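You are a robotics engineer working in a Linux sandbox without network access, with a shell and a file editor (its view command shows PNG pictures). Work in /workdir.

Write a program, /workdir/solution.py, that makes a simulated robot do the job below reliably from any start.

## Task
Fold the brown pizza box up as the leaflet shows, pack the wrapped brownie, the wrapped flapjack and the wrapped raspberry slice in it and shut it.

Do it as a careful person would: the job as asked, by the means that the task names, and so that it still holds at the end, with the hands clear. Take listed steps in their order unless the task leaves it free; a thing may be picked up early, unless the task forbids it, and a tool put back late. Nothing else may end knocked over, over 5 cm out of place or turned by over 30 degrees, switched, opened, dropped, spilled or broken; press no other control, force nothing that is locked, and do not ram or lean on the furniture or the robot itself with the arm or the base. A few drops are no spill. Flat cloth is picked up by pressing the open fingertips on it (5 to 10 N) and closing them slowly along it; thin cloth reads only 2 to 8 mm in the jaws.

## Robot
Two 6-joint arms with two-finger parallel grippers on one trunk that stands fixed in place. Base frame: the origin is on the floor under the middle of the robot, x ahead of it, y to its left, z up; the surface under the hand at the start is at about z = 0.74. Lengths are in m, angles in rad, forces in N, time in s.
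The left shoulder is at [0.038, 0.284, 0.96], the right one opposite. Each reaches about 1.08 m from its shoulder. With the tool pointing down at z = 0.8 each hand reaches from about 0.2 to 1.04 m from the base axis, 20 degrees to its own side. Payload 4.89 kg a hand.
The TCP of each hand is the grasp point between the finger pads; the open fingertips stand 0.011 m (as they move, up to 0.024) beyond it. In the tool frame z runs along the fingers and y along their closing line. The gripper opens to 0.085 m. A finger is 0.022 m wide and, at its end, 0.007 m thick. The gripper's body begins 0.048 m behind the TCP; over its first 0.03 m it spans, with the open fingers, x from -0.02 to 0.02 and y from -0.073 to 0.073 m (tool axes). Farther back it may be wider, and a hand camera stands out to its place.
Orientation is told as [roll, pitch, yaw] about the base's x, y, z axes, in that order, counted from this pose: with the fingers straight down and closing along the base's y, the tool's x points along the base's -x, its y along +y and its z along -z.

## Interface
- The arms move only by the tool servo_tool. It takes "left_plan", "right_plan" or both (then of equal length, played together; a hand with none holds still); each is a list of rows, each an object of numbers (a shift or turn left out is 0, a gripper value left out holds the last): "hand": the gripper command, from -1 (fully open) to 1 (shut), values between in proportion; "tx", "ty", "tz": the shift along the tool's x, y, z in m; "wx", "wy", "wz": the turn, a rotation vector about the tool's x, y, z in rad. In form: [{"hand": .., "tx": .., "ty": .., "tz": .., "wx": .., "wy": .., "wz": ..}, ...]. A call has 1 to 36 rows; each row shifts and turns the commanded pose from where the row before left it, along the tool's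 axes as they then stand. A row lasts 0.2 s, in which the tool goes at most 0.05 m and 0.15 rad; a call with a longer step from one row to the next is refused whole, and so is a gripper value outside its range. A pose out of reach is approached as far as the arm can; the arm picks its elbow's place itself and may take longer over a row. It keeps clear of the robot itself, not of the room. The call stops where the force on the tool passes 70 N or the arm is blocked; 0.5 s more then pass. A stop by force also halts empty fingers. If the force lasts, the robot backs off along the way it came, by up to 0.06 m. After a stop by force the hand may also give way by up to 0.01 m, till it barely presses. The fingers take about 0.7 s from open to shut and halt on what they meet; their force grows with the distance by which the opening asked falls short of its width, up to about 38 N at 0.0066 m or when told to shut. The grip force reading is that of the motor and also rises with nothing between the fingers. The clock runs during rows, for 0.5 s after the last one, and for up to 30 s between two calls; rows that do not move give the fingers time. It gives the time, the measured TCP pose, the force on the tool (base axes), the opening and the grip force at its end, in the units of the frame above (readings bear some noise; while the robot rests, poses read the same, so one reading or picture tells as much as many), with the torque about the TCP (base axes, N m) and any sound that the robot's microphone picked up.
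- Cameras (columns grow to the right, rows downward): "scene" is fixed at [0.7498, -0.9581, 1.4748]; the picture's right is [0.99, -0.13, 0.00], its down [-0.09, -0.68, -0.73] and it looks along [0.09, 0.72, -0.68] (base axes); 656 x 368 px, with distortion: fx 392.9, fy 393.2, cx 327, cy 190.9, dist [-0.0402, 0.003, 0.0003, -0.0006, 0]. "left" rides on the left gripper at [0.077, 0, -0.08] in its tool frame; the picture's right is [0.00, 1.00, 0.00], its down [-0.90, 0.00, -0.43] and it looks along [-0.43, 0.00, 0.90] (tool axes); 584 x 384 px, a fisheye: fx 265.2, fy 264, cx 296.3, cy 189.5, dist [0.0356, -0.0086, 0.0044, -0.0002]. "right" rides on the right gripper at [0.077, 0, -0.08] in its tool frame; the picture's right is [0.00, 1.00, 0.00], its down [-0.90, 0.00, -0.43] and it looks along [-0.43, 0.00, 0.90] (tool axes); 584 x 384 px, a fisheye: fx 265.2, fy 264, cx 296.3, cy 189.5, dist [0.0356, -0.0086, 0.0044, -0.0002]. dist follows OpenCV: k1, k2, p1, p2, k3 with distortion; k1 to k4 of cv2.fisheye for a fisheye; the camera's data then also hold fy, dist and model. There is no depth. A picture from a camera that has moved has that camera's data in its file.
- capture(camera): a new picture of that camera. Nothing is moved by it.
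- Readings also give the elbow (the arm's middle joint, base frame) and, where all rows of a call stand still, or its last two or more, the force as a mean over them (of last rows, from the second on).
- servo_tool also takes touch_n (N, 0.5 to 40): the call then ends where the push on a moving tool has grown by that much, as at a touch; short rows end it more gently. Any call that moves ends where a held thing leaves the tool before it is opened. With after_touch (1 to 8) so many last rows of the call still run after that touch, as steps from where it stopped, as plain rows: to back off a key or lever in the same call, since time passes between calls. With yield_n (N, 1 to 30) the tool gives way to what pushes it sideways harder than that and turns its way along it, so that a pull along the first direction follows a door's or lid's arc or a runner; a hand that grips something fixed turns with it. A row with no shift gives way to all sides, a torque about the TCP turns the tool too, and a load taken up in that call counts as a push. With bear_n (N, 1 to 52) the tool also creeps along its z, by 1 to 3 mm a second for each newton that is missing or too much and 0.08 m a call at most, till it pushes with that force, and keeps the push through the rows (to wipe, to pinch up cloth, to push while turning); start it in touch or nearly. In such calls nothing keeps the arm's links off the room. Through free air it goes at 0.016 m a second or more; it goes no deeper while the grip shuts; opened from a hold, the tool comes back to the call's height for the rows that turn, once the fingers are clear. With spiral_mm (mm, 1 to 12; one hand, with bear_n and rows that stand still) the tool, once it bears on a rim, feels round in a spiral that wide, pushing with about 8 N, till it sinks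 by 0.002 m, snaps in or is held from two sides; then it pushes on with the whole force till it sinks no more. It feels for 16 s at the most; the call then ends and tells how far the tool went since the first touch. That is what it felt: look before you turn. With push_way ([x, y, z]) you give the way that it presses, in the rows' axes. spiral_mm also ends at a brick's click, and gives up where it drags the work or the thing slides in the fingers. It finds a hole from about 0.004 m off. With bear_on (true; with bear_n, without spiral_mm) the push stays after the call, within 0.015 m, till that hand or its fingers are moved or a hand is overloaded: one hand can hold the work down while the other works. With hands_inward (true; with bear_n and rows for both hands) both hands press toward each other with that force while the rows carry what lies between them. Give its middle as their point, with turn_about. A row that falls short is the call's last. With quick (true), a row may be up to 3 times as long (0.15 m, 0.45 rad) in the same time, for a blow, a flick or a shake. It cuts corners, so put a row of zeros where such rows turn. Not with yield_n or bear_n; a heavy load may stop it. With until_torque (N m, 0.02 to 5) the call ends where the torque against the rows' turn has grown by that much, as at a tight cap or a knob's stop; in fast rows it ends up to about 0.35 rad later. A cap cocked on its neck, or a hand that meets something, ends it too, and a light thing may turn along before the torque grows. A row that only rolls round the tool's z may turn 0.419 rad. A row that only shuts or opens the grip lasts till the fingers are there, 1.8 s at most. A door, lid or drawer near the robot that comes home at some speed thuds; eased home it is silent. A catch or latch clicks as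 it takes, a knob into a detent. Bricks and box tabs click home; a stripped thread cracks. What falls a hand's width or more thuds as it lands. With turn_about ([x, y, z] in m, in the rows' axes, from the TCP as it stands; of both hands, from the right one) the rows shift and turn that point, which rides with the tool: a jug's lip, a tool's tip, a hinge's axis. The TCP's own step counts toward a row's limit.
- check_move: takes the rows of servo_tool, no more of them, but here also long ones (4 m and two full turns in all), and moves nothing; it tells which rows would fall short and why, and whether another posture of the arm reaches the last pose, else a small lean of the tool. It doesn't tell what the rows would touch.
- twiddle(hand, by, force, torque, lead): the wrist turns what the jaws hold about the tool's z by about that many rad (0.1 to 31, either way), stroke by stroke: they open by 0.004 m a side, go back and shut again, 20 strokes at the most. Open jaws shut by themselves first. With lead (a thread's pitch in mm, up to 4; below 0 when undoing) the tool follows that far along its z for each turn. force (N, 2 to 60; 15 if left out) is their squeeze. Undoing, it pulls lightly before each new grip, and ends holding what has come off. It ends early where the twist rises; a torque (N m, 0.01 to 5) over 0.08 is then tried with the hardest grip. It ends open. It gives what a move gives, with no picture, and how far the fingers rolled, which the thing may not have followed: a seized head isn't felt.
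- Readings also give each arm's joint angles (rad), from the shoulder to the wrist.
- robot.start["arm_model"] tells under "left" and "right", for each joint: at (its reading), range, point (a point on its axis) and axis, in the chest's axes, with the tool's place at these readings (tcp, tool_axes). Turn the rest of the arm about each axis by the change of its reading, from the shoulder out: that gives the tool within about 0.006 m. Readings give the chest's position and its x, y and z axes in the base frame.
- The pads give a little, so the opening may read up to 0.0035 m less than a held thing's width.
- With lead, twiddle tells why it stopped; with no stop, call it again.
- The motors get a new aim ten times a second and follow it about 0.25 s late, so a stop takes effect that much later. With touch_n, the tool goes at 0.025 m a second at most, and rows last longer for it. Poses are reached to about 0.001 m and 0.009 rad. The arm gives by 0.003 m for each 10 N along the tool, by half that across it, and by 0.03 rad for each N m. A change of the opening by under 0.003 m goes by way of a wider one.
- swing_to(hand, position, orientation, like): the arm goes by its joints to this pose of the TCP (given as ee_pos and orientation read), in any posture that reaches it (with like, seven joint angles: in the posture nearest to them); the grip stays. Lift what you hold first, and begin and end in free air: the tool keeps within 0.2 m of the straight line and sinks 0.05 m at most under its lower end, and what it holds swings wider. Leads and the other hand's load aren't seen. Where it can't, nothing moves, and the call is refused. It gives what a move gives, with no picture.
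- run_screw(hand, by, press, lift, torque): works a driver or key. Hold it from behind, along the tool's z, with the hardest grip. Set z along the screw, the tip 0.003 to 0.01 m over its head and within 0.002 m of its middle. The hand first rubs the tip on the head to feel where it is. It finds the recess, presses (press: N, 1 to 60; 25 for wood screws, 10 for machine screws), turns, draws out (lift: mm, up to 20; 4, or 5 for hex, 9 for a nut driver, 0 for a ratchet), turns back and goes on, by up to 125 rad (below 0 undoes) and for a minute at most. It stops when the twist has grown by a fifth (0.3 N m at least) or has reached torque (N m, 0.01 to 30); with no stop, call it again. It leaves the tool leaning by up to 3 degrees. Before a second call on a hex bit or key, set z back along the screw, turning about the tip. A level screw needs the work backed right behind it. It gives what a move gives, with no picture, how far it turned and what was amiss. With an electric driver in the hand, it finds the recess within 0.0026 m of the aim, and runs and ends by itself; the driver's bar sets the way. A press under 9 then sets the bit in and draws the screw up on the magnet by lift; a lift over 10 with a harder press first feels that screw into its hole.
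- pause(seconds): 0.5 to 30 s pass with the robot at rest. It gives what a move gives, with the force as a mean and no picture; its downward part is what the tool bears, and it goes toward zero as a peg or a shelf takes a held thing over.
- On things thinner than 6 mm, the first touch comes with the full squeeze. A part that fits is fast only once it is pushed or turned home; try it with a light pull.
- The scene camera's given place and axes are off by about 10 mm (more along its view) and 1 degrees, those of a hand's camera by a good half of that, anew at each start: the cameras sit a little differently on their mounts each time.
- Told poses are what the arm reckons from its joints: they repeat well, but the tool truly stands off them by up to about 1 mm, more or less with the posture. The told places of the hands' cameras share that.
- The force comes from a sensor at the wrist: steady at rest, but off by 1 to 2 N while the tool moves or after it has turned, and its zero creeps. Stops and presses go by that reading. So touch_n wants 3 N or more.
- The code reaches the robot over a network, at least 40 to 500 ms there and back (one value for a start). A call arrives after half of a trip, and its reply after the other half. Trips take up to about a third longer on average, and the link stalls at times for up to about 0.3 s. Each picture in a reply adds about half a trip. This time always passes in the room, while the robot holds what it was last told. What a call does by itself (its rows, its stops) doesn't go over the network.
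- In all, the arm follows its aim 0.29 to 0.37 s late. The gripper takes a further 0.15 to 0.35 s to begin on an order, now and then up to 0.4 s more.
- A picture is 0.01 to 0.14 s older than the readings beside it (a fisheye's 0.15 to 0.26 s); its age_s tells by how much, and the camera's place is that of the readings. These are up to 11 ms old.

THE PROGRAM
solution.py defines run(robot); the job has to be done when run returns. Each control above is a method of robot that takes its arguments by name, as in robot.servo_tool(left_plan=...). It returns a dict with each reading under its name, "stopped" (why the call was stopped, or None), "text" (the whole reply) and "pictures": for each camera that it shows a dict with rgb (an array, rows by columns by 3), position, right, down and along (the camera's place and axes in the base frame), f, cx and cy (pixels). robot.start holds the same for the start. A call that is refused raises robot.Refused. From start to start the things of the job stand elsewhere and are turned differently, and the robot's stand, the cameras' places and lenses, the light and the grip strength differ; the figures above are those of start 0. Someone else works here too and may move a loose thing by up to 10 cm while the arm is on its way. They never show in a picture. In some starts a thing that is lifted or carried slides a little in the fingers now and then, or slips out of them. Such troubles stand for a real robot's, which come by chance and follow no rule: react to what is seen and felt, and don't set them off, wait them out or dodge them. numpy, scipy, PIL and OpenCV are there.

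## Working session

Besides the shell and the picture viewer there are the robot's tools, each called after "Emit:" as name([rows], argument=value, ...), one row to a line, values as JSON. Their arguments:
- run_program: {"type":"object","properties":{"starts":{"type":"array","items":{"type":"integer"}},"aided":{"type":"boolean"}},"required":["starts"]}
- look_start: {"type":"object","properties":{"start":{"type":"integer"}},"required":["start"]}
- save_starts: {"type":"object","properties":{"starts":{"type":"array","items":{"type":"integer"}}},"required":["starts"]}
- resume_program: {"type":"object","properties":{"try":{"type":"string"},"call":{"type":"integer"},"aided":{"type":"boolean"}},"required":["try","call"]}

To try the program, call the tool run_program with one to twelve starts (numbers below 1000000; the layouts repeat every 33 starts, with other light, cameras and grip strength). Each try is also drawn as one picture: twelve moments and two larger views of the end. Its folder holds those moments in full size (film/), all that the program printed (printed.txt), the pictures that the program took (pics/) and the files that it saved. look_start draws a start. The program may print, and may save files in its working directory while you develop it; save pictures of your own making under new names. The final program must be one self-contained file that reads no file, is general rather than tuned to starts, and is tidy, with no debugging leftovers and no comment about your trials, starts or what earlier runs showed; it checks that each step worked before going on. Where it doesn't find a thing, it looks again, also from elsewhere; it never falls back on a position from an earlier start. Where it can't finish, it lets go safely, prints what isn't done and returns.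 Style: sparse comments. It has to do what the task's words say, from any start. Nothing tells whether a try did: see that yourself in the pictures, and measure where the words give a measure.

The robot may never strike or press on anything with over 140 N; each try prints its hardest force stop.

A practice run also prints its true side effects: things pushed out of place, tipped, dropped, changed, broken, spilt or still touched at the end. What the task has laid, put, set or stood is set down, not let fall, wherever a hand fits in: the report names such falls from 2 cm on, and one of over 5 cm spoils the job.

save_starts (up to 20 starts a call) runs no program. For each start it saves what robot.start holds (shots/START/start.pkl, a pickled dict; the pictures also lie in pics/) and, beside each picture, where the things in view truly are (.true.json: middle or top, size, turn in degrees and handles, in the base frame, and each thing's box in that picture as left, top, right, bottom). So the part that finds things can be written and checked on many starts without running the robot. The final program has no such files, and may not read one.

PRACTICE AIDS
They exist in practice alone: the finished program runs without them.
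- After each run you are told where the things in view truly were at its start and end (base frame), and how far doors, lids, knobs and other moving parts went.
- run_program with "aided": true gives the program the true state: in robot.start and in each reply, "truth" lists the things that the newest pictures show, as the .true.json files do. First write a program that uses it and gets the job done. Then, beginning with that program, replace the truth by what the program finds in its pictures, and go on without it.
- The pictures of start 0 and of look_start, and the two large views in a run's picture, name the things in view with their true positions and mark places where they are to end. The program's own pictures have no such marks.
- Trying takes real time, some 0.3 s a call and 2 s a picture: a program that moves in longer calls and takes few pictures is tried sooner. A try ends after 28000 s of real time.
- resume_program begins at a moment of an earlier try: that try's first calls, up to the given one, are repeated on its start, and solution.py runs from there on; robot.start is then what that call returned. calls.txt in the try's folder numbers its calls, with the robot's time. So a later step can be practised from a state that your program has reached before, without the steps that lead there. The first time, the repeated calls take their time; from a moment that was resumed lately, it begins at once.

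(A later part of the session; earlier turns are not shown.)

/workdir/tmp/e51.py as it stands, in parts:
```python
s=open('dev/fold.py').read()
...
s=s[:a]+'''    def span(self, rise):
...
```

Emit:
run_program(starts=[2013,2014,2015,2016,2017,2018,2019,2020,2021,2022,2023,2024])

```text
start 2013: the program ran to its end; ended at 1088 s after 570 calls; force stops 0; side effects: none; picture: runs/056_start2013/film.png
truly, at the start (base frame, m): brown pizza box middle [0.78, -0.224, 0.741], turned -160.0 degrees; wrapped brownie middle [0.728, 0.062, 0.751], turned -86.0 degrees; brown pizza box inside top [0.78, -0.226, 0.743], turned -160.0 degrees; wrapped flapjack middle [0.837, 0.121, 0.751], turned -109.0 degrees; wrapped raspberry slice middle [0.991, 0.023, 0.751], turned 163.0 degrees; brown pizza box right side middle [0.67, -0.265, 0.741], turned to 0.0 degrees (shut 90.0, open 0.0); brown pizza box right front ear middle [0.627, -0.15, 0.741], turned to -0.0 degrees (shut 90.0, open 0.0); brown pizza box right back ear middle [0.712, -0.379, 0.741], turned to 0.0 degrees (shut 90.0, open 0.0); brown pizza box inner wall middle [0.717, -0.056, 0.741], turned to 0.0 degrees (shut 90.0, open 0.0); brown pizza box front wall middle [0.737, -0.11, 0.741], turned to -0.0 degrees (shut 90.0, open 0.0); brown pizza box wall top middle [0.727, -0.083, 0.741], turned to -0.0 degrees (shut 90.0, open 0.0); brown pizza box back wall middle [0.822, -0.339, 0.741], turned to -0.0 degrees (shut 90.0, open 0.0); brown pizza box right lid wing middle [0.763, -0.489, 0.741], turned to 0.0 degrees (shut 90.0, open 0.0); brown pizza box left front ear middle [0.847, -0.069, 0.741], turned to -0.0 degrees (shut 90.0, open 0.0)
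truly, at the end (base frame, m): brown pizza box middle [0.745, -0.008, 0.741], turned 180.0 degrees; brown pizza box wall top middle [0.746, 0.086, 0.792], turned to 92.5 degrees (shut 90.0, open 0.0); brown pizza box back wall middle [0.745, -0.105, 0.767], turned to 87.6 degrees (shut 90.0, open 0.0); brown pizza box front wall middle [0.746, 0.089, 0.767], turned to 89.5 degrees (shut 90.0, open 0.0); brown pizza box inner wall middle [0.746, 0.082, 0.767], turned to 86.7 degrees (shut 90.0, open 0.0)
truly, parts that move: brown pizza box right side turns from 90 (shut) to 0 (open) degrees: 0 at the start, -0.2 to 143.4 on the way, 89.6 at the end; brown pizza box right front ear turns from 90 (shut) to 0 (open) degrees: -0 at the start, -20.4 to 154.7 on the way, 89.6 at the end; brown pizza box right back ear turns from 90 (shut) to 0 (open) degrees: 0 at the start, -20.3 to 155.4 on the way, 90.1 at the end; brown pizza box inner wall turns from 90 (shut) to 0 (open) degrees: 0 at the start, 0 to 130.1 on the way, 86.7 at the end; brown pizza box front wall turns from 90 (shut) to 0 (open) degrees: -0 at the start, -0.2 to 90.6 on the way, 89.5 at the end; brown pizza box wall top turns from 90 (shut) to 0 (open) degrees: -0 at the start, -0.1 to 95 on the way, 92.5 at the end; brown pizza box back wall turns from 90 (shut) to 0 (open) degrees: -0 at the start, -1.3 to 90.5 on the way, 87.6 at the end; brown pizza box right lid wing turns from 90 (shut) to 0 (open) degrees: 0 at the start, 0 to 156.8 on the way, 89.3 at the end
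The box is folded, packed and shut.

start 2014: the program ran to its end; ended at 1120 s after 552 calls; force stops 0; side effects: none; picture: runs/056_start2014/film.png
truly, at the start (base frame, m): brown pizza box middle [0.739, -0.2, 0.741], turned -173.0 degrees; wrapped brownie middle [0.682, 0.141, 0.751], turned -86.0 degrees; brown pizza box inside top [0.739, -0.202, 0.743], turned -173.0 degrees; wrapped flapjack middle [0.754, 0.298, 0.751], turned -172.0 degrees; wrapped raspberry slice middle [0.931, 0.187, 0.751], turned 3.0 degrees; brown pizza box right side middle [0.623, -0.215, 0.741], turned to 0.0 degrees (shut 90.0, open 0.0); brown pizza box right back ear middle [0.638, -0.336, 0.741], turned to 0.0 degrees (shut 90.0, open 0.0); brown pizza box right front ear middle [0.607, -0.094, 0.741], turned to -0.0 degrees (shut 90.0, open 0.0); brown pizza box back wall middle [0.754, -0.322, 0.741], turned to -0.0 degrees (shut 90.0, open 0.0); brown pizza box front wall middle [0.723, -0.079, 0.741], turned to -0.0 degrees (shut 90.0, open 0.0); brown pizza box wall top middle [0.72, -0.05, 0.741], turned to -0.0 degrees (shut 90.0, open 0.0); brown pizza box inner wall middle [0.716, -0.022, 0.741], turned to 0.0 degrees (shut 90.0, open 0.0); brown pizza box left side middle [0.855, -0.186, 0.741], turned to 0.0 degrees (shut 90.0, open 0.0); brown pizza box right lid wing middle [0.663, -0.455, 0.741], turned to 0.0 degrees (shut 90.0, open 0.0); brown pizza box left back ear middle [0.87, -0.307, 0.741], turned to 0.0 degrees (shut 90.0, open 0.0); brown pizza box left front ear middle [0.84, -0.064, 0.741], turned to -0.0 degrees (shut 90.0, open 0.0)
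truly, at the end (base frame, m): brown pizza box wall top middle [0.745, 0.087, 0.792], turned to 92.1 degrees (shut 90.0, open 0.0); brown pizza box back wall middle [0.743, -0.104, 0.767], turned to 87.6 degrees (shut 90.0, open 0.0); brown pizza box front wall middle [0.745, 0.09, 0.767], turned to 89.4 degrees (shut 90.0, open 0.0); brown pizza box inner wall middle [0.745, 0.083, 0.767], turned to 87.1 degrees (shut 90.0, open 0.0)
truly, parts that move: brown pizza box right side turns from 90 (shut) to 0 (open) degrees: 0 at the start, 0 to 141.2 on the way, 89.5 at the end; brown pizza box right back ear turns from 90 (shut) to 0 (open) degrees: 0 at the start, -13.8 to 156.3 on the way, 90 at the end; brown pizza box right front ear turns from 90 (shut) to 0 (open) degrees: -0 at the start, -13.8 to 154.5 on the way, 89.6 at the end; brown pizza box back wall turns from 90 (shut) to 0 (open) degrees: -0 at the start, -1.3 to 90.5 on the way, 87.6 at the end; brown pizza box front wall turns from 90 (shut) to 0 (open) degrees: -0 at the start, -0.1 to 90.6 on the way, 89.4 at the end; brown pizza box wall top turns from 90 (shut) to 0 (open) degrees: -0 at the start, -0.4 to 95 on the way, 92.1 at the end; brown pizza box inner wall turns from 90 (shut) to 0 (open) degrees: 0 at the start, 0 to 126.6 on the way, 87.1 at the end; brown pizza box left side turns from 90 (shut) to 0 (open) degrees: 0 at the start, 0 to 140.8 on the way, 89.5 at the end
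The box is folded, packed and shut.

start 2015: the program ran to its end; ended at 1256 s after 566 calls; force stops 0; side effects: none; picture: runs/056_start2015/film.png
truly, at the start (base frame, m): brown pizza box middle [0.821, -0.167, 0.741], turned -177.0 degrees; wrapped brownie middle [0.71, 0.342, 0.751], turned 36.0 degrees; brown pizza box inside top [0.821, -0.168, 0.743], turned -177.0 degrees; wrapped flapjack middle [0.77, 0.162, 0.751], turned -17.0 degrees; wrapped raspberry slice middle [0.949, 0.169, 0.751], turned 3.0 degrees; brown pizza box right side middle [0.704, -0.174, 0.741], turned to 0.0 degrees (shut 90.0, open 0.0); brown pizza box right back ear middle [0.711, -0.295, 0.741], turned to 0.0 degrees (shut 90.0, open 0.0); brown pizza box right front ear middle [0.697, -0.051, 0.741], turned to -0.0 degrees (shut 90.0, open 0.0); brown pizza box right lid wing middle [0.728, -0.415, 0.741], turned to 0.0 degrees (shut 90.0, open 0.0); brown pizza box back wall middle [0.828, -0.289, 0.741], turned to -0.0 degrees (shut 90.0, open 0.0); brown pizza box lid middle [0.835, -0.406, 0.741], turned to 0.0 degrees (shut 90.0, open 0.0); brown pizza box front wall middle [0.814, -0.045, 0.741], turned to -0.0 degrees (shut 90.0, open 0.0); brown pizza box wall top middle [0.812, -0.016, 0.741], turned to -0.0 degrees (shut 90.0, open 0.0); brown pizza box inner wall middle [0.811, 0.012, 0.741], turned to 0.0 degrees (shut 90.0, open 0.0); brown pizza box left side middle [0.938, -0.16, 0.741], turned to 0.0 degrees (shut 90.0, open 0.0); brown pizza box left back ear middle [0.945, -0.281, 0.741], turned to 0.0 degrees (shut 90.0, open 0.0)
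truly, at the end (base frame, m): brown pizza box wall top middle [0.746, 0.089, 0.792], turned to 92.0 degrees (shut 90.0, open 0.0); brown pizza box back wall middle [0.744, -0.102, 0.767], turned to 87.5 degrees (shut 90.0, open 0.0); brown pizza box front wall middle [0.746, 0.093, 0.767], turned to 89.4 degrees (shut 90.0, open 0.0); brown pizza box inner wall middle [0.745, 0.086, 0.767], turned to 87.2 degrees (shut 90.0, open 0.0); brown pizza box lid flap middle [0.745, 0.081, 0.772], turned to 87.3 degrees (shut 90.0, open 0.0)
truly, parts that move: brown pizza box right side turns from 90 (shut) to 0 (open) degrees: 0 at the start, 0 to 142.4 on the way, 89.5 at the end; brown pizza box right back ear turns from 90 (shut) to 0 (open) degrees: 0 at the start, -17.6 to 157.5 on the way, 89.7 at the end; brown pizza box right front ear turns from 90 (shut) to 0 (open) degrees: -0 at the start, -17.6 to 152.7 on the way, 89.6 at the end; brown pizza box right lid wing turns from 90 (shut) to 0 (open) degrees: 0 at the start, 0 to 154.7 on the way, 89 at the end; brown pizza box back wall turns from 90 (shut) to 0 (open) degrees: -0 at the start, -1.2 to 90.5 on the way, 87.5 at the end; brown pizza box lid turns from 90 (shut) to 0 (open) degrees: 0 at the start, -2.2 to 92.4 on the way, 92.4 at the end; brown pizza box front wall turns from 90 (shut) to 0 (open) degrees: -0 at the start, -0.1 to 90.6 on the way, 89.4 at the end; brown pizza box wall top turns from 90 (shut) to 0 (open) degrees: -0 at the start, -0.1 to 94.6 on the way, 92 at the end
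The box is folded, packed and shut.

start 2016: the program ran to its end; ended at 996 s after 561 calls; force stops 0; side effects: none; picture: runs/056_start2016/film.png
truly, at the start (base frame, m): brown pizza box middle [0.788, -0.129, 0.741], turned -170.0 degrees; wrapped brownie middle [0.745, 0.137, 0.751], turned -151.0 degrees; brown pizza box inside top [0.789, -0.131, 0.743], turned -170.0 degrees; wrapped flapjack middle [1.062, 0.126, 0.751], turned -90.0 degrees; wrapped raspberry slice middle [0.949, 0.093, 0.751], turned 160.0 degrees; brown pizza box inner wall middle [0.758, 0.048, 0.741], turned to 0.0 degrees (shut 90.0, open 0.0); brown pizza box right back ear middle [0.693, -0.269, 0.741], turned to 0.0 degrees (shut 90.0, open 0.0); brown pizza box right side middle [0.673, -0.149, 0.741], turned to 0.0 degrees (shut 90.0, open 0.0); brown pizza box right front ear middle [0.652, -0.028, 0.741], turned to -0.0 degrees (shut 90.0, open 0.0); brown pizza box wall top middle [0.763, 0.02, 0.741], turned to -0.0 degrees (shut 90.0, open 0.0); brown pizza box front wall middle [0.768, -0.009, 0.741], turned to -0.0 degrees (shut 90.0, open 0.0); brown pizza box right lid wing middle [0.723, -0.386, 0.741], turned to 0.0 degrees (shut 90.0, open 0.0); brown pizza box back wall middle [0.809, -0.25, 0.741], turned to -0.0 degrees (shut 90.0, open 0.0); brown pizza box lid middle [0.828, -0.365, 0.741], turned to 0.0 degrees (shut 90.0, open 0.0); brown pizza box left front ear middle [0.883, 0.011, 0.741], turned to -0.0 degrees (shut 90.0, open 0.0); brown pizza box left back ear middle [0.924, -0.23, 0.741], turned to 0.0 degrees (shut 90.0, open 0.0)
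truly, at the end (base frame, m): brown pizza box right back ear middle [0.681, -0.097, 0.767], turned to 89.7 degrees (shut 90.0, open 0.0); brown pizza box wall top middle [0.748, 0.089, 0.792], turned to 92.3 degrees (shut 90.0, open 0.0); brown pizza box back wall middle [0.744, -0.102, 0.767], turned to 87.5 degrees (shut 90.0, open 0.0); brown pizza box front wall middle [0.748, 0.092, 0.767], turned to 89.4 degrees (shut 90.0, open 0.0); brown pizza box inner wall middle [0.748, 0.085, 0.767], turned to 86.9 degrees (shut 90.0, open 0.0); brown pizza box lid flap middle [0.748, 0.081, 0.771], turned to 87.1 degrees (shut 90.0, open 0.0)
truly, parts that move: brown pizza box inner wall turns from 90 (shut) to 0 (open) degrees: 0 at the start, 0 to 128.1 on the way, 86.9 at the end; brown pizza box right back ear turns from 90 (shut) to 0 (open) degrees: 0 at the start, -23.3 to 158.1 on the way, 89.7 at the end; brown pizza box right side turns from 90 (shut) to 0 (open) degrees: 0 at the start, 0 to 144.5 on the way, 89.6 at the end; brown pizza box right front ear turns from 90 (shut) to 0 (open) degrees: -0 at the start, -23.3 to 154.6 on the way, 89.6 at the end; brown pizza box wall top turns from 90 (shut) to 0 (open) degrees: -0 at the start, -0 to 94.9 on the way, 92.3 at the end; brown pizza box front wall turns from 90 (shut) to 0 (open) degrees: -0 at the start, -0.1 to 90.6 on the way, 89.4 at the end; brown pizza box right lid wing turns from 90 (shut) to 0 (open) degrees: 0 at the start, 0 to 157.3 on the way, 88.9 at the end; brown pizza box back wall turns from 90 (shut) to 0 (open) degrees: -0 at the start, -1.1 to 90.6 on the way, 87.5 at the end
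The box is folded, packed and shut.

start 2017: the program ran to its end; ended at 1105 s after 554 calls; force stops 0; side effects: none; picture: runs/056_start2017/film.png
truly, at the start (base frame, m): brown pizza box middle [0.799, -0.187, 0.741], turned -153.0 degrees; wrapped brownie middle [0.727, 0.225, 0.751], turned 31.0 degrees; brown pizza box inside top [0.8, -0.189, 0.743], turned -153.0 degrees; wrapped flapjack middle [0.77, 0.094, 0.751], turned 5.0 degrees; wrapped raspberry slice middle [0.873, 0.124, 0.751], turned -97.0 degrees; brown pizza box right front ear middle [0.639, -0.132, 0.741], turned to -0.0 degrees (shut 90.0, open 0.0); brown pizza box inner wall middle [0.717, -0.027, 0.741], turned to 0.0 degrees (shut 90.0, open 0.0); brown pizza box right side middle [0.695, -0.241, 0.741], turned to 0.0 degrees (shut 90.0, open 0.0); brown pizza box wall top middle [0.73, -0.053, 0.741], turned to -0.0 degrees (shut 90.0, open 0.0); brown pizza box right back ear middle [0.751, -0.349, 0.741], turned to 0.0 degrees (shut 90.0, open 0.0); brown pizza box front wall middle [0.743, -0.078, 0.741], turned to -0.0 degrees (shut 90.0, open 0.0)
truly, at the end (base frame, m): brown pizza box right back ear middle [0.681, -0.1, 0.767], turned to 90.1 degrees (shut 90.0, open 0.0); brown pizza box wall top middle [0.745, 0.087, 0.792], turned to 92.3 degrees (shut 90.0, open 0.0); brown pizza box back wall middle [0.744, -0.104, 0.767], turned to 87.6 degrees (shut 90.0, open 0.0); brown pizza box front wall middle [0.745, 0.09, 0.767], turned to 89.5 degrees (shut 90.0, open 0.0); brown pizza box inner wall middle [0.745, 0.083, 0.767], turned to 86.9 degrees (shut 90.0, open 0.0); brown pizza box lid flap middle [0.745, 0.079, 0.77], turned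 to 87.0 degrees (shut 90.0, open 0.0)
truly, parts that move: brown pizza box right front ear turns from 90 (shut) to 0 (open) degrees: -0 at the start, -20.3 to 154.1 on the way, 89.6 at the end; brown pizza box inner wall turns from 90 (shut) to 0 (open) degrees: 0 at the start, 0 to 127.3 on the way, 86.9 at the end; brown pizza box right side turns from 90 (shut) to 0 (open) degrees: 0 at the start, 0 to 143.4 on the way, 89.5 at the end; brown pizza box wall top turns from 90 (shut) to 0 (open) degrees: -0 at the start, -0 to 94.8 on the way, 92.3 at the end; brown pizza box right back ear turns from 90 (shut) to 0 (open) degrees: 0 at the start, -20.2 to 156 on the way, 90.1 at the end; brown pizza box front wall turns from 90 (shut) to 0 (open) degrees: -0 at the start, -0.1 to 90.6 on the way, 89.5 at the end; brown pizza box back wall turns from 90 (shut) to 0 (open) degrees: -0 at the start, -0.8 to 90.5 on the way, 87.6 at the end; brown pizza box right lid wing turns from 90 (shut) to 0 (open) degrees: 0 at the start, 0 to 154.8 on the way, 88.8 at the end
The box is folded, packed and shut.

start 2018: the program ran to its end; ended at 992 s after 559 calls; force stops 0; side effects: none; picture: runs/056_start2018/film.png
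truly, at the start (base frame, m): brown pizza box middle [0.769, -0.077, 0.741], turned -166.0 degrees; wrapped brownie middle [0.647, 0.213, 0.751], turned 63.0 degrees; brown pizza box inside top [0.769, -0.079, 0.743], turned -166.0 degrees; wrapped flapjack middle [0.819, 0.32, 0.751], turned 121.0 degrees; wrapped raspberry slice middle [0.975, 0.304, 0.751], turned -144.0 degrees; brown pizza box right side middle [0.655, -0.105, 0.741], turned to 0.0 degrees (shut 90.0, open 0.0); brown pizza box right front ear middle [0.626, 0.014, 0.741], turned to -0.0 degrees (shut 90.0, open 0.0); brown pizza box right back ear middle [0.684, -0.223, 0.741], turned to 0.0 degrees (shut 90.0, open 0.0); brown pizza box front wall middle [0.74, 0.042, 0.741], turned to -0.0 degrees (shut 90.0, open 0.0); brown pizza box wall top middle [0.733, 0.07, 0.741], turned to -0.0 degrees (shut 90.0, open 0.0); brown pizza box inner wall middle [0.726, 0.097, 0.741], turned to 0.0 degrees (shut 90.0, open 0.0); brown pizza box back wall middle [0.798, -0.196, 0.741], turned to -0.0 degrees (shut 90.0, open 0.0); brown pizza box right lid wing middle [0.722, -0.338, 0.741], turned to 0.0 degrees (shut 90.0, open 0.0); brown pizza box left side middle [0.883, -0.049, 0.741], turned to 0.0 degrees (shut 90.0, open 0.0); brown pizza box left front ear middle [0.853, 0.07, 0.741], turned to -0.0 degrees (shut 90.0, open 0.0)
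truly, at the end (base frame, m): brown pizza box middle [0.745, -0.006, 0.741], turned 179.0 degrees; brown pizza box wall top middle [0.746, 0.088, 0.792], turned to 92.3 degrees (shut 90.0, open 0.0); brown pizza box back wall middle [0.744, -0.104, 0.767], turned to 87.5 degrees (shut 90.0, open 0.0); brown pizza box front wall middle [0.746, 0.091, 0.767], turned to 89.5 degrees (shut 90.0, open 0.0); brown pizza box inner wall middle [0.746, 0.084, 0.767], turned to 86.9 degrees (shut 90.0, open 0.0); brown pizza box lid flap middle [0.746, 0.079, 0.771], turned to 87.2 degrees (shut 90.0, open 0.0)
truly, parts that move: brown pizza box right side turns from 90 (shut) to 0 (open) degrees: 0 at the start, 0 to 142.2 on the way, 89.5 at the end; brown pizza box right front ear turns from 90 (shut) to 0 (open) degrees: -0 at the start, -17.1 to 154.4 on the way, 89.6 at the end; brown pizza box right back ear turns from 90 (shut) to 0 (open) degrees: 0 at the start, -17 to 156.3 on the way, 89.7 at the end; brown pizza box front wall turns from 90 (shut) to 0 (open) degrees: -0 at the start, -0.1 to 90.6 on the way, 89.5 at the end; brown pizza box wall top turns from 90 (shut) to 0 (open) degrees: -0 at the start, -0.1 to 95 on the way, 92.3 at the end; brown pizza box inner wall turns from 90 (shut) to 0 (open) degrees: 0 at the start, 0 to 125.9 on the way, 86.9 at the end; brown pizza box back wall turns from 90 (shut) to 0 (open) degrees: -0 at the start, -1.4 to 90.5 on the way, 87.5 at the end; brown pizza box right lid wing turns from 90 (shut) to 0 (open) degrees: 0 at the start, 0 to 154.1 on the way, 88.6 at the end
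The box is folded, packed and shut.

start 2019: the program ran to its end; ended at 1163 s after 614 calls; force stops 0; side effects: none; picture: runs/056_start2019/film.png
truly, at the start (base frame, m): brown pizza box middle [0.825, -0.28, 0.741], turned 171.0 degrees; wrapped brownie middle [0.784, -0.042, 0.751], turned 179.0 degrees; brown pizza box inside top [0.825, -0.281, 0.743], turned 171.0 degrees; wrapped flapjack middle [0.844, 0.072, 0.751], turned 33.0 degrees; wrapped raspberry slice middle [0.963, 0.149, 0.751], turned -115.0 degrees; brown pizza box right back ear middle [0.69, -0.381, 0.741], turned to 0.0 degrees (shut 90.0, open 0.0); brown pizza box right side middle [0.709, -0.261, 0.741], turned to 0.0 degrees (shut 90.0, open 0.0); brown pizza box right lid wing middle [0.68, -0.502, 0.741], turned to 0.0 degrees (shut 90.0, open 0.0); brown pizza box back wall middle [0.805, -0.4, 0.741], turned to -0.0 degrees (shut 90.0, open 0.0); brown pizza box lid middle [0.786, -0.516, 0.741], turned to 0.0 degrees (shut 90.0, open 0.0); brown pizza box right front ear middle [0.729, -0.14, 0.741], turned to -0.0 degrees (shut 90.0, open 0.0); brown pizza box front wall middle [0.845, -0.159, 0.741], turned to -0.0 degrees (shut 90.0, open 0.0); brown pizza box left back ear middle [0.921, -0.419, 0.741], turned to 0.0 degrees (shut 90.0, open 0.0); brown pizza box wall top middle [0.849, -0.131, 0.741], turned to -0.0 degrees (shut 90.0, open 0.0); brown pizza box left side middle [0.94, -0.299, 0.741], turned to 0.0 degrees (shut 90.0, open 0.0)
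truly, at the end (base frame, m): brown pizza box middle [0.765, -0.005, 0.741], turned 179.0 degrees; brown pizza box wall top middle [0.767, 0.089, 0.792], turned to 90.6 degrees (shut 90.0, open 0.0); brown pizza box back wall middle [0.764, -0.102, 0.767], turned to 87.5 degrees (shut 90.0, open 0.0)
truly, parts that move: brown pizza box right back ear turns from 90 (shut) to 0 (open) degrees: 0 at the start, -20.5 to 156.5 on the way, 89.6 at the end; brown pizza box right side turns from 90 (shut) to 0 (open) degrees: 0 at the start, -1.2 to 143.5 on the way, 89.4 at the end; brown pizza box right lid wing turns from 90 (shut) to 0 (open) degrees: 0 at the start, -1.3 to 157 on the way, 88.9 at the end; brown pizza box back wall turns from 90 (shut) to 0 (open) degrees: -0 at the start, -1.5 to 90.5 on the way, 87.5 at the end; brown pizza box lid turns from 90 (shut) to 0 (open) degrees: 0 at the start, -2.3 to 92.5 on the way, 92.5 at the end; brown pizza box right front ear turns from 90 (shut) to 0 (open) degrees: -0 at the start, -20.5 to 155.1 on the way, 89.6 at the end; brown pizza box front wall turns from 90 (shut) to 0 (open) degrees: -0 at the start, -0.1 to 90.6 on the way, 89.4 at the end; brown pizza box left back ear turns from 90 (shut) to 0 (open) degrees: 0 at the start, -14.6 to 153.5 on the way, 89.4 at the end
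The box is folded, packed and shut.

start 2020: the program ran to its end; ended at 1098 s after 602 calls; force stops 0; side effects: none; picture: runs/056_start2020/film.png
truly, at the start (base frame, m): brown pizza box middle [0.747, -0.309, 0.741], turned 172.0 degrees; wrapped brownie middle [0.772, 0.006, 0.751], turned -27.0 degrees; brown pizza box inside top [0.747, -0.311, 0.743], turned 172.0 degrees; wrapped flapjack middle [0.992, 0.016, 0.751], turned 4.0 degrees; wrapped raspberry slice middle [0.726, 0.156, 0.751], turned 39.0 degrees; brown pizza box right back ear middle [0.614, -0.413, 0.741], turned to 0.0 degrees (shut 90.0, open 0.0); brown pizza box right side middle [0.631, -0.292, 0.741], turned to 0.0 degrees (shut 90.0, open 0.0); brown pizza box back wall middle [0.73, -0.43, 0.741], turned to -0.0 degrees (shut 90.0, open 0.0); brown pizza box right lid wing middle [0.606, -0.534, 0.741], turned to 0.0 degrees (shut 90.0, open 0.0); brown pizza box lid middle [0.713, -0.546, 0.741], turned to 0.0 degrees (shut 90.0, open 0.0); brown pizza box right front ear middle [0.649, -0.171, 0.741], turned to -0.0 degrees (shut 90.0, open 0.0); brown pizza box left back ear middle [0.846, -0.447, 0.741], turned to 0.0 degrees (shut 90.0, open 0.0); brown pizza box front wall middle [0.765, -0.188, 0.741], turned to -0.0 degrees (shut 90.0, open 0.0); brown pizza box left side middle [0.863, -0.326, 0.741], turned to 0.0 degrees (shut 90.0, open 0.0); brown pizza box left lid wing middle [0.818, -0.565, 0.741], turned to 0.0 degrees (shut 90.0, open 0.0); brown pizza box wall top middle [0.769, -0.16, 0.741], turned to -0.0 degrees (shut 90.0, open 0.0)
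truly, at the end (base frame, m): brown pizza box middle [0.744, -0.005, 0.741], turned 179.0 degrees; brown pizza box wall top middle [0.745, 0.088, 0.792], turned to 92.5 degrees (shut 90.0, open 0.0); brown pizza box back wall middle [0.742, -0.103, 0.767], turned to 87.5 degrees (shut 90.0, open 0.0); brown pizza box front wall middle [0.745, 0.092, 0.767], turned to 89.5 degrees (shut 90.0, open 0.0); brown pizza box inner wall middle [0.745, 0.085, 0.767], turned to 86.7 degrees (shut 90.0, open 0.0); brown pizza box lid flap middle [0.745, 0.08, 0.771], turned to 87.1 degrees (shut 90.0, open 0.0)
truly, parts that move: brown pizza box right back ear turns from 90 (shut) to 0 (open) degrees: 0 at the start, -13.5 to 153.6 on the way, 89.4 at the end; brown pizza box right side turns from 90 (shut) to 0 (open) degrees: 0 at the start, 0 to 141.1 on the way, 89.6 at the end; brown pizza box back wall turns from 90 (shut) to 0 (open) degrees: -0 at the start, -1.3 to 90.5 on the way, 87.5 at the end; brown pizza box right lid wing turns from 90 (shut) to 0 (open) degrees: 0 at the start, 0 to 154.4 on the way, 89.3 at the end; brown pizza box lid turns from 90 (shut) to 0 (open) degrees: 0 at the start, -2.3 to 92.5 on the way, 92.5 at the end; brown pizza box right front ear turns from 90 (shut) to 0 (open) degrees: -0 at the start, -13.5 to 154.1 on the way, 89.6 at the end; brown pizza box left back ear turns from 90 (shut) to 0 (open) degrees: 0 at the start, -11.9 to 157.3 on the way, 89.4 at the end; brown pizza box front wall turns from 90 (shut) to 0 (open) degrees: -0 at the start, -0.1 to 90.6 on the way, 89.5 at the end
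The box is folded, packed and shut.

start 2021: the program ran to its end; ended at 1298 s after 733 calls; force stops 0; side effects: none; picture: runs/056_start2021/film.png
truly, at the start (base frame, m): brown pizza box middle [0.788, -0.231, 0.741], turned 5.0 degrees; wrapped brownie middle [0.686, 0.27, 0.751], turned -85.0 degrees; brown pizza box inside top [0.788, -0.229, 0.743], turned 5.0 degrees; wrapped flapjack middle [0.935, 0.048, 0.751], turned 71.0 degrees; wrapped raspberry slice middle [0.903, 0.209, 0.751], turned 96.0 degrees; brown pizza box lid flap middle [0.756, 0.12, 0.741], turned to 0.0 degrees (shut 90.0, open 0.0); brown pizza box left side middle [0.672, -0.241, 0.741], turned to 0.0 degrees (shut 90.0, open 0.0); brown pizza box left back ear middle [0.661, -0.12, 0.741], turned to 0.0 degrees (shut 90.0, open 0.0); brown pizza box left front ear middle [0.683, -0.363, 0.741], turned to -0.0 degrees (shut 90.0, open 0.0); brown pizza box lid middle [0.766, 0.008, 0.741], turned to 0.0 degrees (shut 90.0, open 0.0); brown pizza box left lid wing middle [0.659, 0.001, 0.741], turned to 0.0 degrees (shut 90.0, open 0.0); brown pizza box back wall middle [0.777, -0.109, 0.741], turned to -0.0 degrees (shut 90.0, open 0.0); brown pizza box right lid wing middle [0.873, 0.021, 0.741], turned to 0.0 degrees (shut 90.0, open 0.0); brown pizza box front wall middle [0.8, -0.352, 0.741], turned to -0.0 degrees (shut 90.0, open 0.0); brown pizza box wall top middle [0.802, -0.381, 0.741], turned to -0.0 degrees (shut 90.0, open 0.0); brown pizza box inner wall middle [0.805, -0.409, 0.741], turned to 0.0 degrees (shut 90.0, open 0.0)
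truly, at the end (base frame, m): brown pizza box middle [0.745, -0.005, 0.741], turned 179.0 degrees; brown pizza box right back ear middle [0.681, -0.097, 0.767], turned to 89.4 degrees (shut 90.0, open 0.0); brown pizza box wall top middle [0.747, 0.089, 0.792], turned to 90.9 degrees (shut 90.0, open 0.0); brown pizza box back wall middle [0.744, -0.103, 0.767], turned to 87.5 degrees (shut 90.0, open 0.0); brown pizza box front wall middle [0.747, 0.092, 0.767], turned to 89.4 degrees (shut 90.0, open 0.0); brown pizza box lid flap middle [0.747, 0.08, 0.772], turned to 87.4 degrees (shut 90.0, open 0.0); brown pizza box inner wall middle [0.747, 0.085, 0.767], turned to 88.3 degrees (shut 90.0, open 0.0)
truly, parts that move: brown pizza box lid flap turns from 90 (shut) to 0 (open) degrees: 0 at the start, 0 to 110.6 on the way, 87.4 at the end; brown pizza box left side turns from 90 (shut) to 0 (open) degrees: 0 at the start, 0 to 140.6 on the way, 89.4 at the end; brown pizza box left back ear turns from 90 (shut) to 0 (open) degrees: 0 at the start, -12.5 to 152.2 on the way, 89.4 at the end; brown pizza box left front ear turns from 90 (shut) to 0 (open) degrees: -0 at the start, -12.5 to 152.6 on the way, 89.6 at the end; brown pizza box lid turns from 90 (shut) to 0 (open) degrees: 0 at the start, -2.2 to 92.2 on the way, 92.2 at the end; brown pizza box left lid wing turns from 90 (shut) to 0 (open) degrees: 0 at the start, 0 to 156.3 on the way, 92.6 at the end; brown pizza box back wall turns from 90 (shut) to 0 (open) degrees: -0 at the start, -1.3 to 90.5 on the way, 87.5 at the end; brown pizza box right lid wing turns from 90 (shut) to 0 (open) degrees: 0 at the start, 0 to 155.2 on the way, 89.2 at the end
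The box is folded, packed and shut.

start 2022: the program ran to its end; ended at 1007 s after 566 calls; force stops 0; side effects: none; picture: runs/056_start2022/film.png
truly, at the start (base frame, m): brown pizza box middle [0.779, -0.183, 0.741], turned -165.0 degrees; wrapped brownie middle [0.688, 0.191, 0.751], turned -163.0 degrees; brown pizza box inside top [0.779, -0.184, 0.743], turned -165.0 degrees; wrapped flapjack middle [0.671, 0.036, 0.751], turned -155.0 degrees; wrapped raspberry slice middle [1.026, 0.086, 0.751], turned 90.0 degrees; brown pizza box right back ear middle [0.696, -0.33, 0.741], turned to 0.0 degrees (shut 90.0, open 0.0); brown pizza box right side middle [0.665, -0.212, 0.741], turned to 0.0 degrees (shut 90.0, open 0.0); brown pizza box right lid wing middle [0.736, -0.444, 0.741], turned to 0.0 degrees (shut 90.0, open 0.0); brown pizza box back wall middle [0.809, -0.301, 0.741], turned to -0.0 degrees (shut 90.0, open 0.0); brown pizza box right front ear middle [0.635, -0.093, 0.741], turned to -0.0 degrees (shut 90.0, open 0.0); brown pizza box inner wall middle [0.734, -0.009, 0.741], turned to 0.0 degrees (shut 90.0, open 0.0); brown pizza box lid middle [0.839, -0.414, 0.741], turned to 0.0 degrees (shut 90.0, open 0.0); brown pizza box wall top middle [0.741, -0.036, 0.741], turned to -0.0 degrees (shut 90.0, open 0.0); brown pizza box front wall middle [0.748, -0.064, 0.741], turned to -0.0 degrees (shut 90.0, open 0.0); brown pizza box left back ear middle [0.923, -0.271, 0.741], turned to 0.0 degrees (shut 90.0, open 0.0); brown pizza box left side middle [0.892, -0.153, 0.741], turned to 0.0 degrees (shut 90.0, open 0.0)
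truly, at the end (base frame, m): brown pizza box back wall middle [0.743, -0.107, 0.767], turned to 87.6 degrees (shut 90.0, open 0.0); brown pizza box wall top middle [0.745, 0.084, 0.793], turned to 90.1 degrees (shut 90.0, open 0.0); brown pizza box front wall middle [0.745, 0.087, 0.767], turned to 89.4 degrees (shut 90.0, open 0.0); brown pizza box inner wall middle [0.745, 0.08, 0.767], turned to 89.1 degrees (shut 90.0, open 0.0)
truly, parts that move: brown pizza box right back ear turns from 90 (shut) to 0 (open) degrees: 0 at the start, -18.1 to 155.6 on the way, 90.2 at the end; brown pizza box right side turns from 90 (shut) to 0 (open) degrees: 0 at the start, 0 to 142.6 on the way, 89.3 at the end; brown pizza box right lid wing turns from 90 (shut) to 0 (open) degrees: 0 at the start, 0 to 155.3 on the way, 89.1 at the end; brown pizza box back wall turns from 90 (shut) to 0 (open) degrees: -0 at the start, -1.4 to 90.5 on the way, 87.6 at the end; brown pizza box right front ear turns from 90 (shut) to 0 (open) degrees: -0 at the start, -18.1 to 154.7 on the way, 89.6 at the end; brown pizza box inner wall turns from 90 (shut) to 0 (open) degrees: 0 at the start, 0 to 127.4 on the way, 89.1 at the end; brown pizza box lid turns from 90 (shut) to 0 (open) degrees: 0 at the start, -2.3 to 92.6 on the way, 92.6 at the end; brown pizza box wall top turns from 90 (shut) to 0 (open) degrees: -0 at the start, -0.1 to 91.8 on the way, 90.1 at the end
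The box is folded, packed and shut.

start 2023: the program ran to its end; ended at 1138 s after 599 calls; force stops 0; side effects: none; picture: runs/056_start2023/film.png
truly, at the start (base frame, m): brown pizza box middle [0.752, -0.263, 0.741], turned 169.0 degrees; wrapped brownie middle [0.672, 0.09, 0.751], turned 142.0 degrees; brown pizza box inside top [0.752, -0.265, 0.743], turned 169.0 degrees; wrapped flapjack middle [0.818, 0.07, 0.751], turned -78.0 degrees; wrapped raspberry slice middle [0.943, 0.091, 0.751], turned 24.0 degrees; brown pizza box right side middle [0.637, -0.24, 0.741], turned to 0.0 degrees (shut 90.0, open 0.0); brown pizza box right back ear middle [0.613, -0.359, 0.741], turned to 0.0 degrees (shut 90.0, open 0.0); brown pizza box right front ear middle [0.662, -0.12, 0.741], turned to -0.0 degrees (shut 90.0, open 0.0); brown pizza box right lid wing middle [0.599, -0.48, 0.741], turned to 0.0 degrees (shut 90.0, open 0.0); brown pizza box back wall middle [0.728, -0.383, 0.741], turned to -0.0 degrees (shut 90.0, open 0.0); brown pizza box front wall middle [0.776, -0.143, 0.741], turned to -0.0 degrees (shut 90.0, open 0.0); brown pizza box inner wall middle [0.788, -0.087, 0.741], turned to 0.0 degrees (shut 90.0, open 0.0); brown pizza box wall top middle [0.782, -0.115, 0.741], turned to -0.0 degrees (shut 90.0, open 0.0); brown pizza box lid middle [0.705, -0.497, 0.741], turned to 0.0 degrees (shut 90.0, open 0.0)
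truly, at the end (base frame, m): brown pizza box wall top middle [0.746, 0.088, 0.792], turned to 91.0 degrees (shut 90.0, open 0.0); brown pizza box back wall middle [0.743, -0.103, 0.767], turned to 87.6 degrees (shut 90.0, open 0.0); brown pizza box front wall middle [0.746, 0.091, 0.767], turned to 89.4 degrees (shut 90.0, open 0.0); brown pizza box inner wall middle [0.746, 0.084, 0.767], turned to 88.2 degrees (shut 90.0, open 0.0); brown pizza box lid flap middle [0.746, 0.08, 0.771], turned to 87.1 degrees (shut 90.0, open 0.0)
truly, parts that move: brown pizza box right side turns from 90 (shut) to 0 (open) degrees: 0 at the start, 0 to 141.9 on the way, 89.4 at the end; brown pizza box right back ear turns from 90 (shut) to 0 (open) degrees: 0 at the start, -15.3 to 155.7 on the way, 89.9 at the end; brown pizza box right front ear turns from 90 (shut) to 0 (open) degrees: -0 at the start, -15.7 to 153.5 on the way, 89.6 at the end; brown pizza box right lid wing turns from 90 (shut) to 0 (open) degrees: 0 at the start, 0 to 154.8 on the way, 90.4 at the end; brown pizza box back wall turns from 90 (shut) to 0 (open) degrees: -0 at the start, -1.4 to 90.5 on the way, 87.6 at the end; brown pizza box front wall turns from 90 (shut) to 0 (open) degrees: -0 at the start, -0.1 to 90.5 on the way, 89.4 at the end; brown pizza box inner wall turns from 90 (shut) to 0 (open) degrees: 0 at the start, -0.2 to 127.5 on the way, 88.2 at the end; brown pizza box wall top turns from 90 (shut) to 0 (open) degrees: -0 at the start, -0.1 to 92.6 on the way, 91 at the end
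Could not fold the sides up yet: the flapjack slipped out of the fingers.
The box is folded, packed and shut.

start 2024: the program ran to its end; ended at 1167 s after 607 calls; force stops 0; side effects: none; picture: runs/056_start2024/film.png
truly, at the start (base frame, m): brown pizza box middle [0.773, -0.22, 0.741], turned -178.0 degrees; wrapped brownie middle [0.709, 0.106, 0.751], turned 44.0 degrees; brown pizza box inside top [0.773, -0.221, 0.743], turned -178.0 degrees; wrapped flapjack middle [0.843, 0.102, 0.751], turned -100.0 degrees; wrapped raspberry slice middle [0.994, 0.153, 0.751], turned 154.0 degrees; brown pizza box right back ear middle [0.661, -0.346, 0.741], turned to 0.0 degrees (shut 90.0, open 0.0); brown pizza box right side middle [0.656, -0.224, 0.741], turned to 0.0 degrees (shut 90.0, open 0.0); brown pizza box right lid wing middle [0.675, -0.466, 0.741], turned to 0.0 degrees (shut 90.0, open 0.0); brown pizza box right front ear middle [0.651, -0.102, 0.741], turned to -0.0 degrees (shut 90.0, open 0.0); brown pizza box back wall middle [0.777, -0.342, 0.741], turned to -0.0 degrees (shut 90.0, open 0.0); brown pizza box lid middle [0.782, -0.459, 0.741], turned to 0.0 degrees (shut 90.0, open 0.0); brown pizza box front wall middle [0.768, -0.098, 0.741], turned to -0.0 degrees (shut 90.0, open 0.0); brown pizza box wall top middle [0.767, -0.069, 0.741], turned to -0.0 degrees (shut 90.0, open 0.0); brown pizza box inner wall middle [0.766, -0.04, 0.741], turned to 0.0 degrees (shut 90.0, open 0.0); brown pizza box left back ear middle [0.894, -0.337, 0.741], turned to 0.0 degrees (shut 90.0, open 0.0); brown pizza box left side middle [0.89, -0.215, 0.741], turned to 0.0 degrees (shut 90.0, open 0.0)
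truly, at the end (base frame, m): brown pizza box middle [0.744, -0.007, 0.741], turned 180.0 degrees; brown pizza box right back ear middle [0.68, -0.1, 0.767], turned to 89.7 degrees (shut 90.0, open 0.0); brown pizza box wall top middle [0.745, 0.086, 0.792], turned to 91.3 degrees (shut 90.0, open 0.0); brown pizza box back wall middle [0.743, -0.105, 0.767], turned to 87.5 degrees (shut 90.0, open 0.0); brown pizza box front wall middle [0.745, 0.09, 0.767], turned to 89.4 degrees (shut 90.0, open 0.0); brown pizza box inner wall middle [0.745, 0.083, 0.767], turned to 87.9 degrees (shut 90.0, open 0.0); brown pizza box lid flap middle [0.745, 0.078, 0.772], turned to 87.3 degrees (shut 90.0, open 0.0)
truly, parts that move: brown pizza box right back ear turns from 90 (shut) to 0 (open) degrees: 0 at the start, -14 to 156.2 on the way, 89.7 at the end; brown pizza box right side turns from 90 (shut) to 0 (open) degrees: 0 at the start, 0 to 141.3 on the way, 89.4 at the end; brown pizza box right lid wing turns from 90 (shut) to 0 (open) degrees: 0 at the start, 0 to 155.7 on the way, 89.5 at the end; brown pizza box right front ear turns from 90 (shut) to 0 (open) degrees: -0 at the start, -14 to 155.9 on the way, 89.6 at the end; brown pizza box back wall turns from 90 (shut) to 0 (open) degrees: -0 at the start, -1.2 to 90.5 on the way, 87.5 at the end; brown pizza box lid turns from 90 (shut) to 0 (open) degrees: 0 at the start, -2.3 to 92.4 on the way, 92.4 at the end; brown pizza box front wall turns from 90 (shut) to 0 (open) degrees: -0 at the start, -0.1 to 90.6 on the way, 89.4 at the end; brown pizza box wall top turns from 90 (shut) to 0 (open) degrees: -0 at the start, -0 to 92.9 on the way, 91.3 at the end
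The box is folded, packed and shut.
```

```bash
cd /workdir; ls runs/056_start2013 runs/056_start2013/film; ls runs/056_start2013/pics | wc -l; ls runs/056_start2013/pics | tail -30; cat mont.py; cat runs/056_start2023/printed.txt
```

```text
runs/056_start2013:
calls.txt
film
film.png
pics
printed.txt
solution.py

runs/056_start2013/film:
00_0s.png
01_36s.png
02_74s.png
03_111s.png
04_167s.png
05_240s.png
06_355s.png
07_492s.png
08_683s.png
09_809s.png
10_950s.png
11_1088s.png
190
503_left.json
503_left.png
508_left.json
508_left.png
514_left.json
514_left.png
515_right.json
515_right.png
523_left.json
523_left.png
534_left.json
534_left.png
538_left.json
538_left.png
546_left.json
546_left.png
547_right.json
547_right.png
556_left.json
556_left.png
561_left.json
561_left.png
562_right.json
562_right.png
577_right.json
577_right.png
588_right.json
588_right.png
619_left.json
619_left.png
import sys,cv2,numpy as np
# mont.py out cols scale files...
out,cols,sc=sys.argv[1],int(sys.argv[2]),float(sys.argv[3])
ims=[]
for f in sys.argv[4:]:
    i=cv2.imread(f)
    i=cv2.resize(i,None,fx=sc,fy=sc,interpolation=cv2.INTER_CUBIC if sc>1 else cv2.INTER_AREA)
    cv2.putText(i,f.split('/')[-1][:-4],(5,18),0,0.55,(0,255,255),1); ims.append(i)
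H=max(i.shape[0] for i in ims);W=max(i.shape[1] for i in ims)
ims=[np.pad(i,((0,H-i.shape[0]),(0,W-i.shape[1]),(0,0))) for i in ims]
while len(ims)%cols: ims.append(ims[0]*0)
cv2.imwrite(out,np.vstack([np.hstack(ims[i:i+cols]) for i in range(0,len(ims),cols)]))
Could not fold the sides up yet: the flapjack slipped out of the fingers.
The box is folded, packed and shut.
```

View /workdir/runs/056_start2023/film.png

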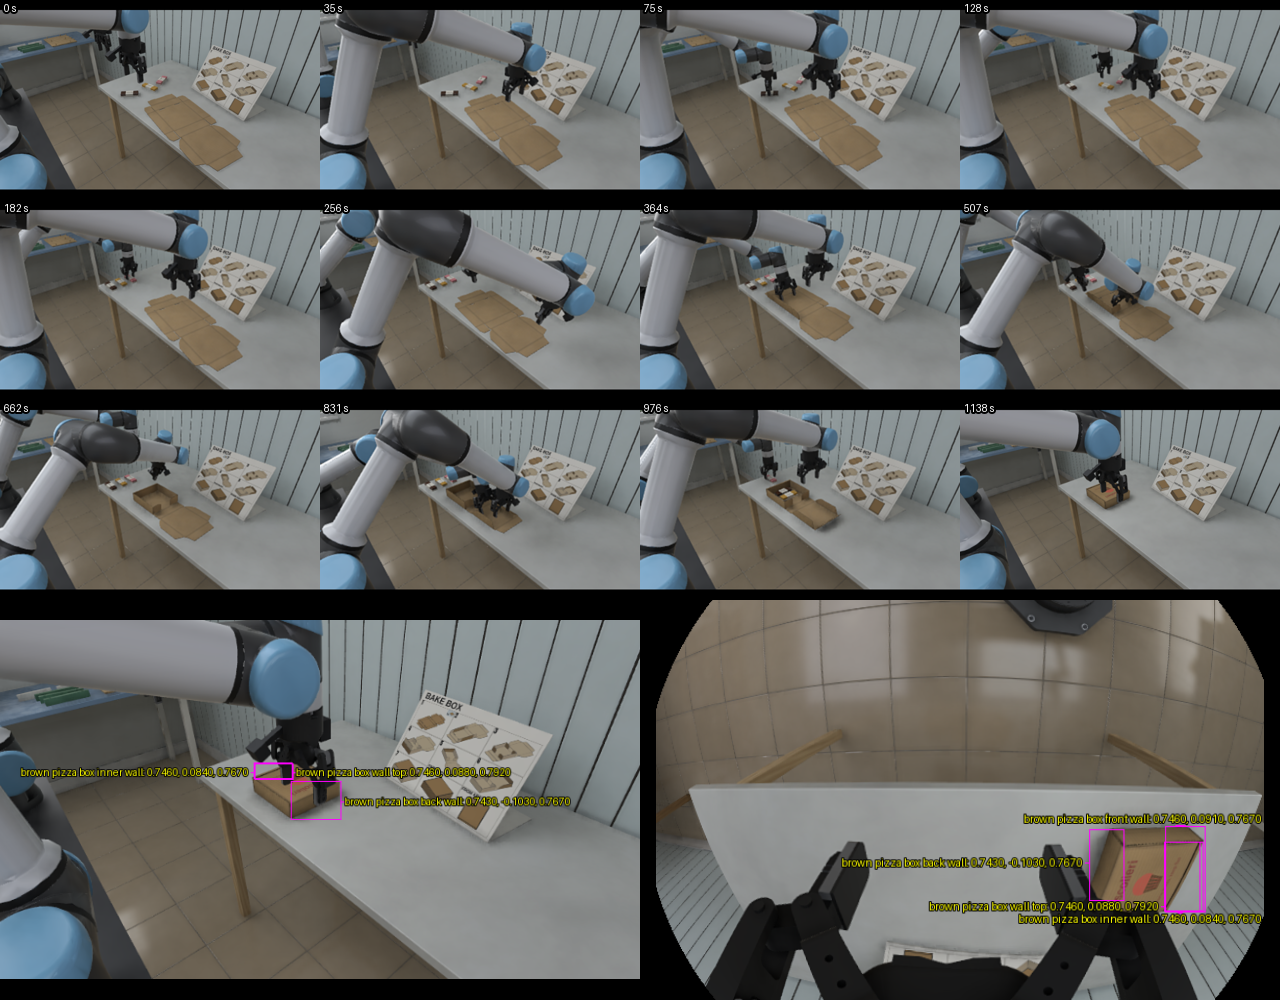

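```bash
cd /workdir && cat > tmp/ends.py <<'E'
import sys,glob,cv2,numpy as np
runs=sorted(glob.glob(f'/workdir/runs/{sys.argv[1]}_start*'))
for tag,pick in (('packed',-2),('shut',-1)):
    ims=[]
    for r in runs:
        f=sorted(glob.glob(r+'/pics/*_left.png'),key=lambda s:int(s.split('/')[-1].split('_')[0]))[pick]
        i=cv2.imread(f)[20:300,92:492].copy()
        cv2.putText(i,r.split('start')[-1]+' '+f.split('/')[-1][:-4],(5,18),0,0.55,(0,255,255),1); ims.append(i)
    while len(ims)%4: ims.append(ims[0]*0)
    cv2.imwrite(f'/workdir/tmp/{tag}.png',np.vstack([np.hstack(ims[i:i+4]) for i in range(0,len(ims),4)]))
E
python3 tmp/ends.py 056
```

```text
(no output)
```

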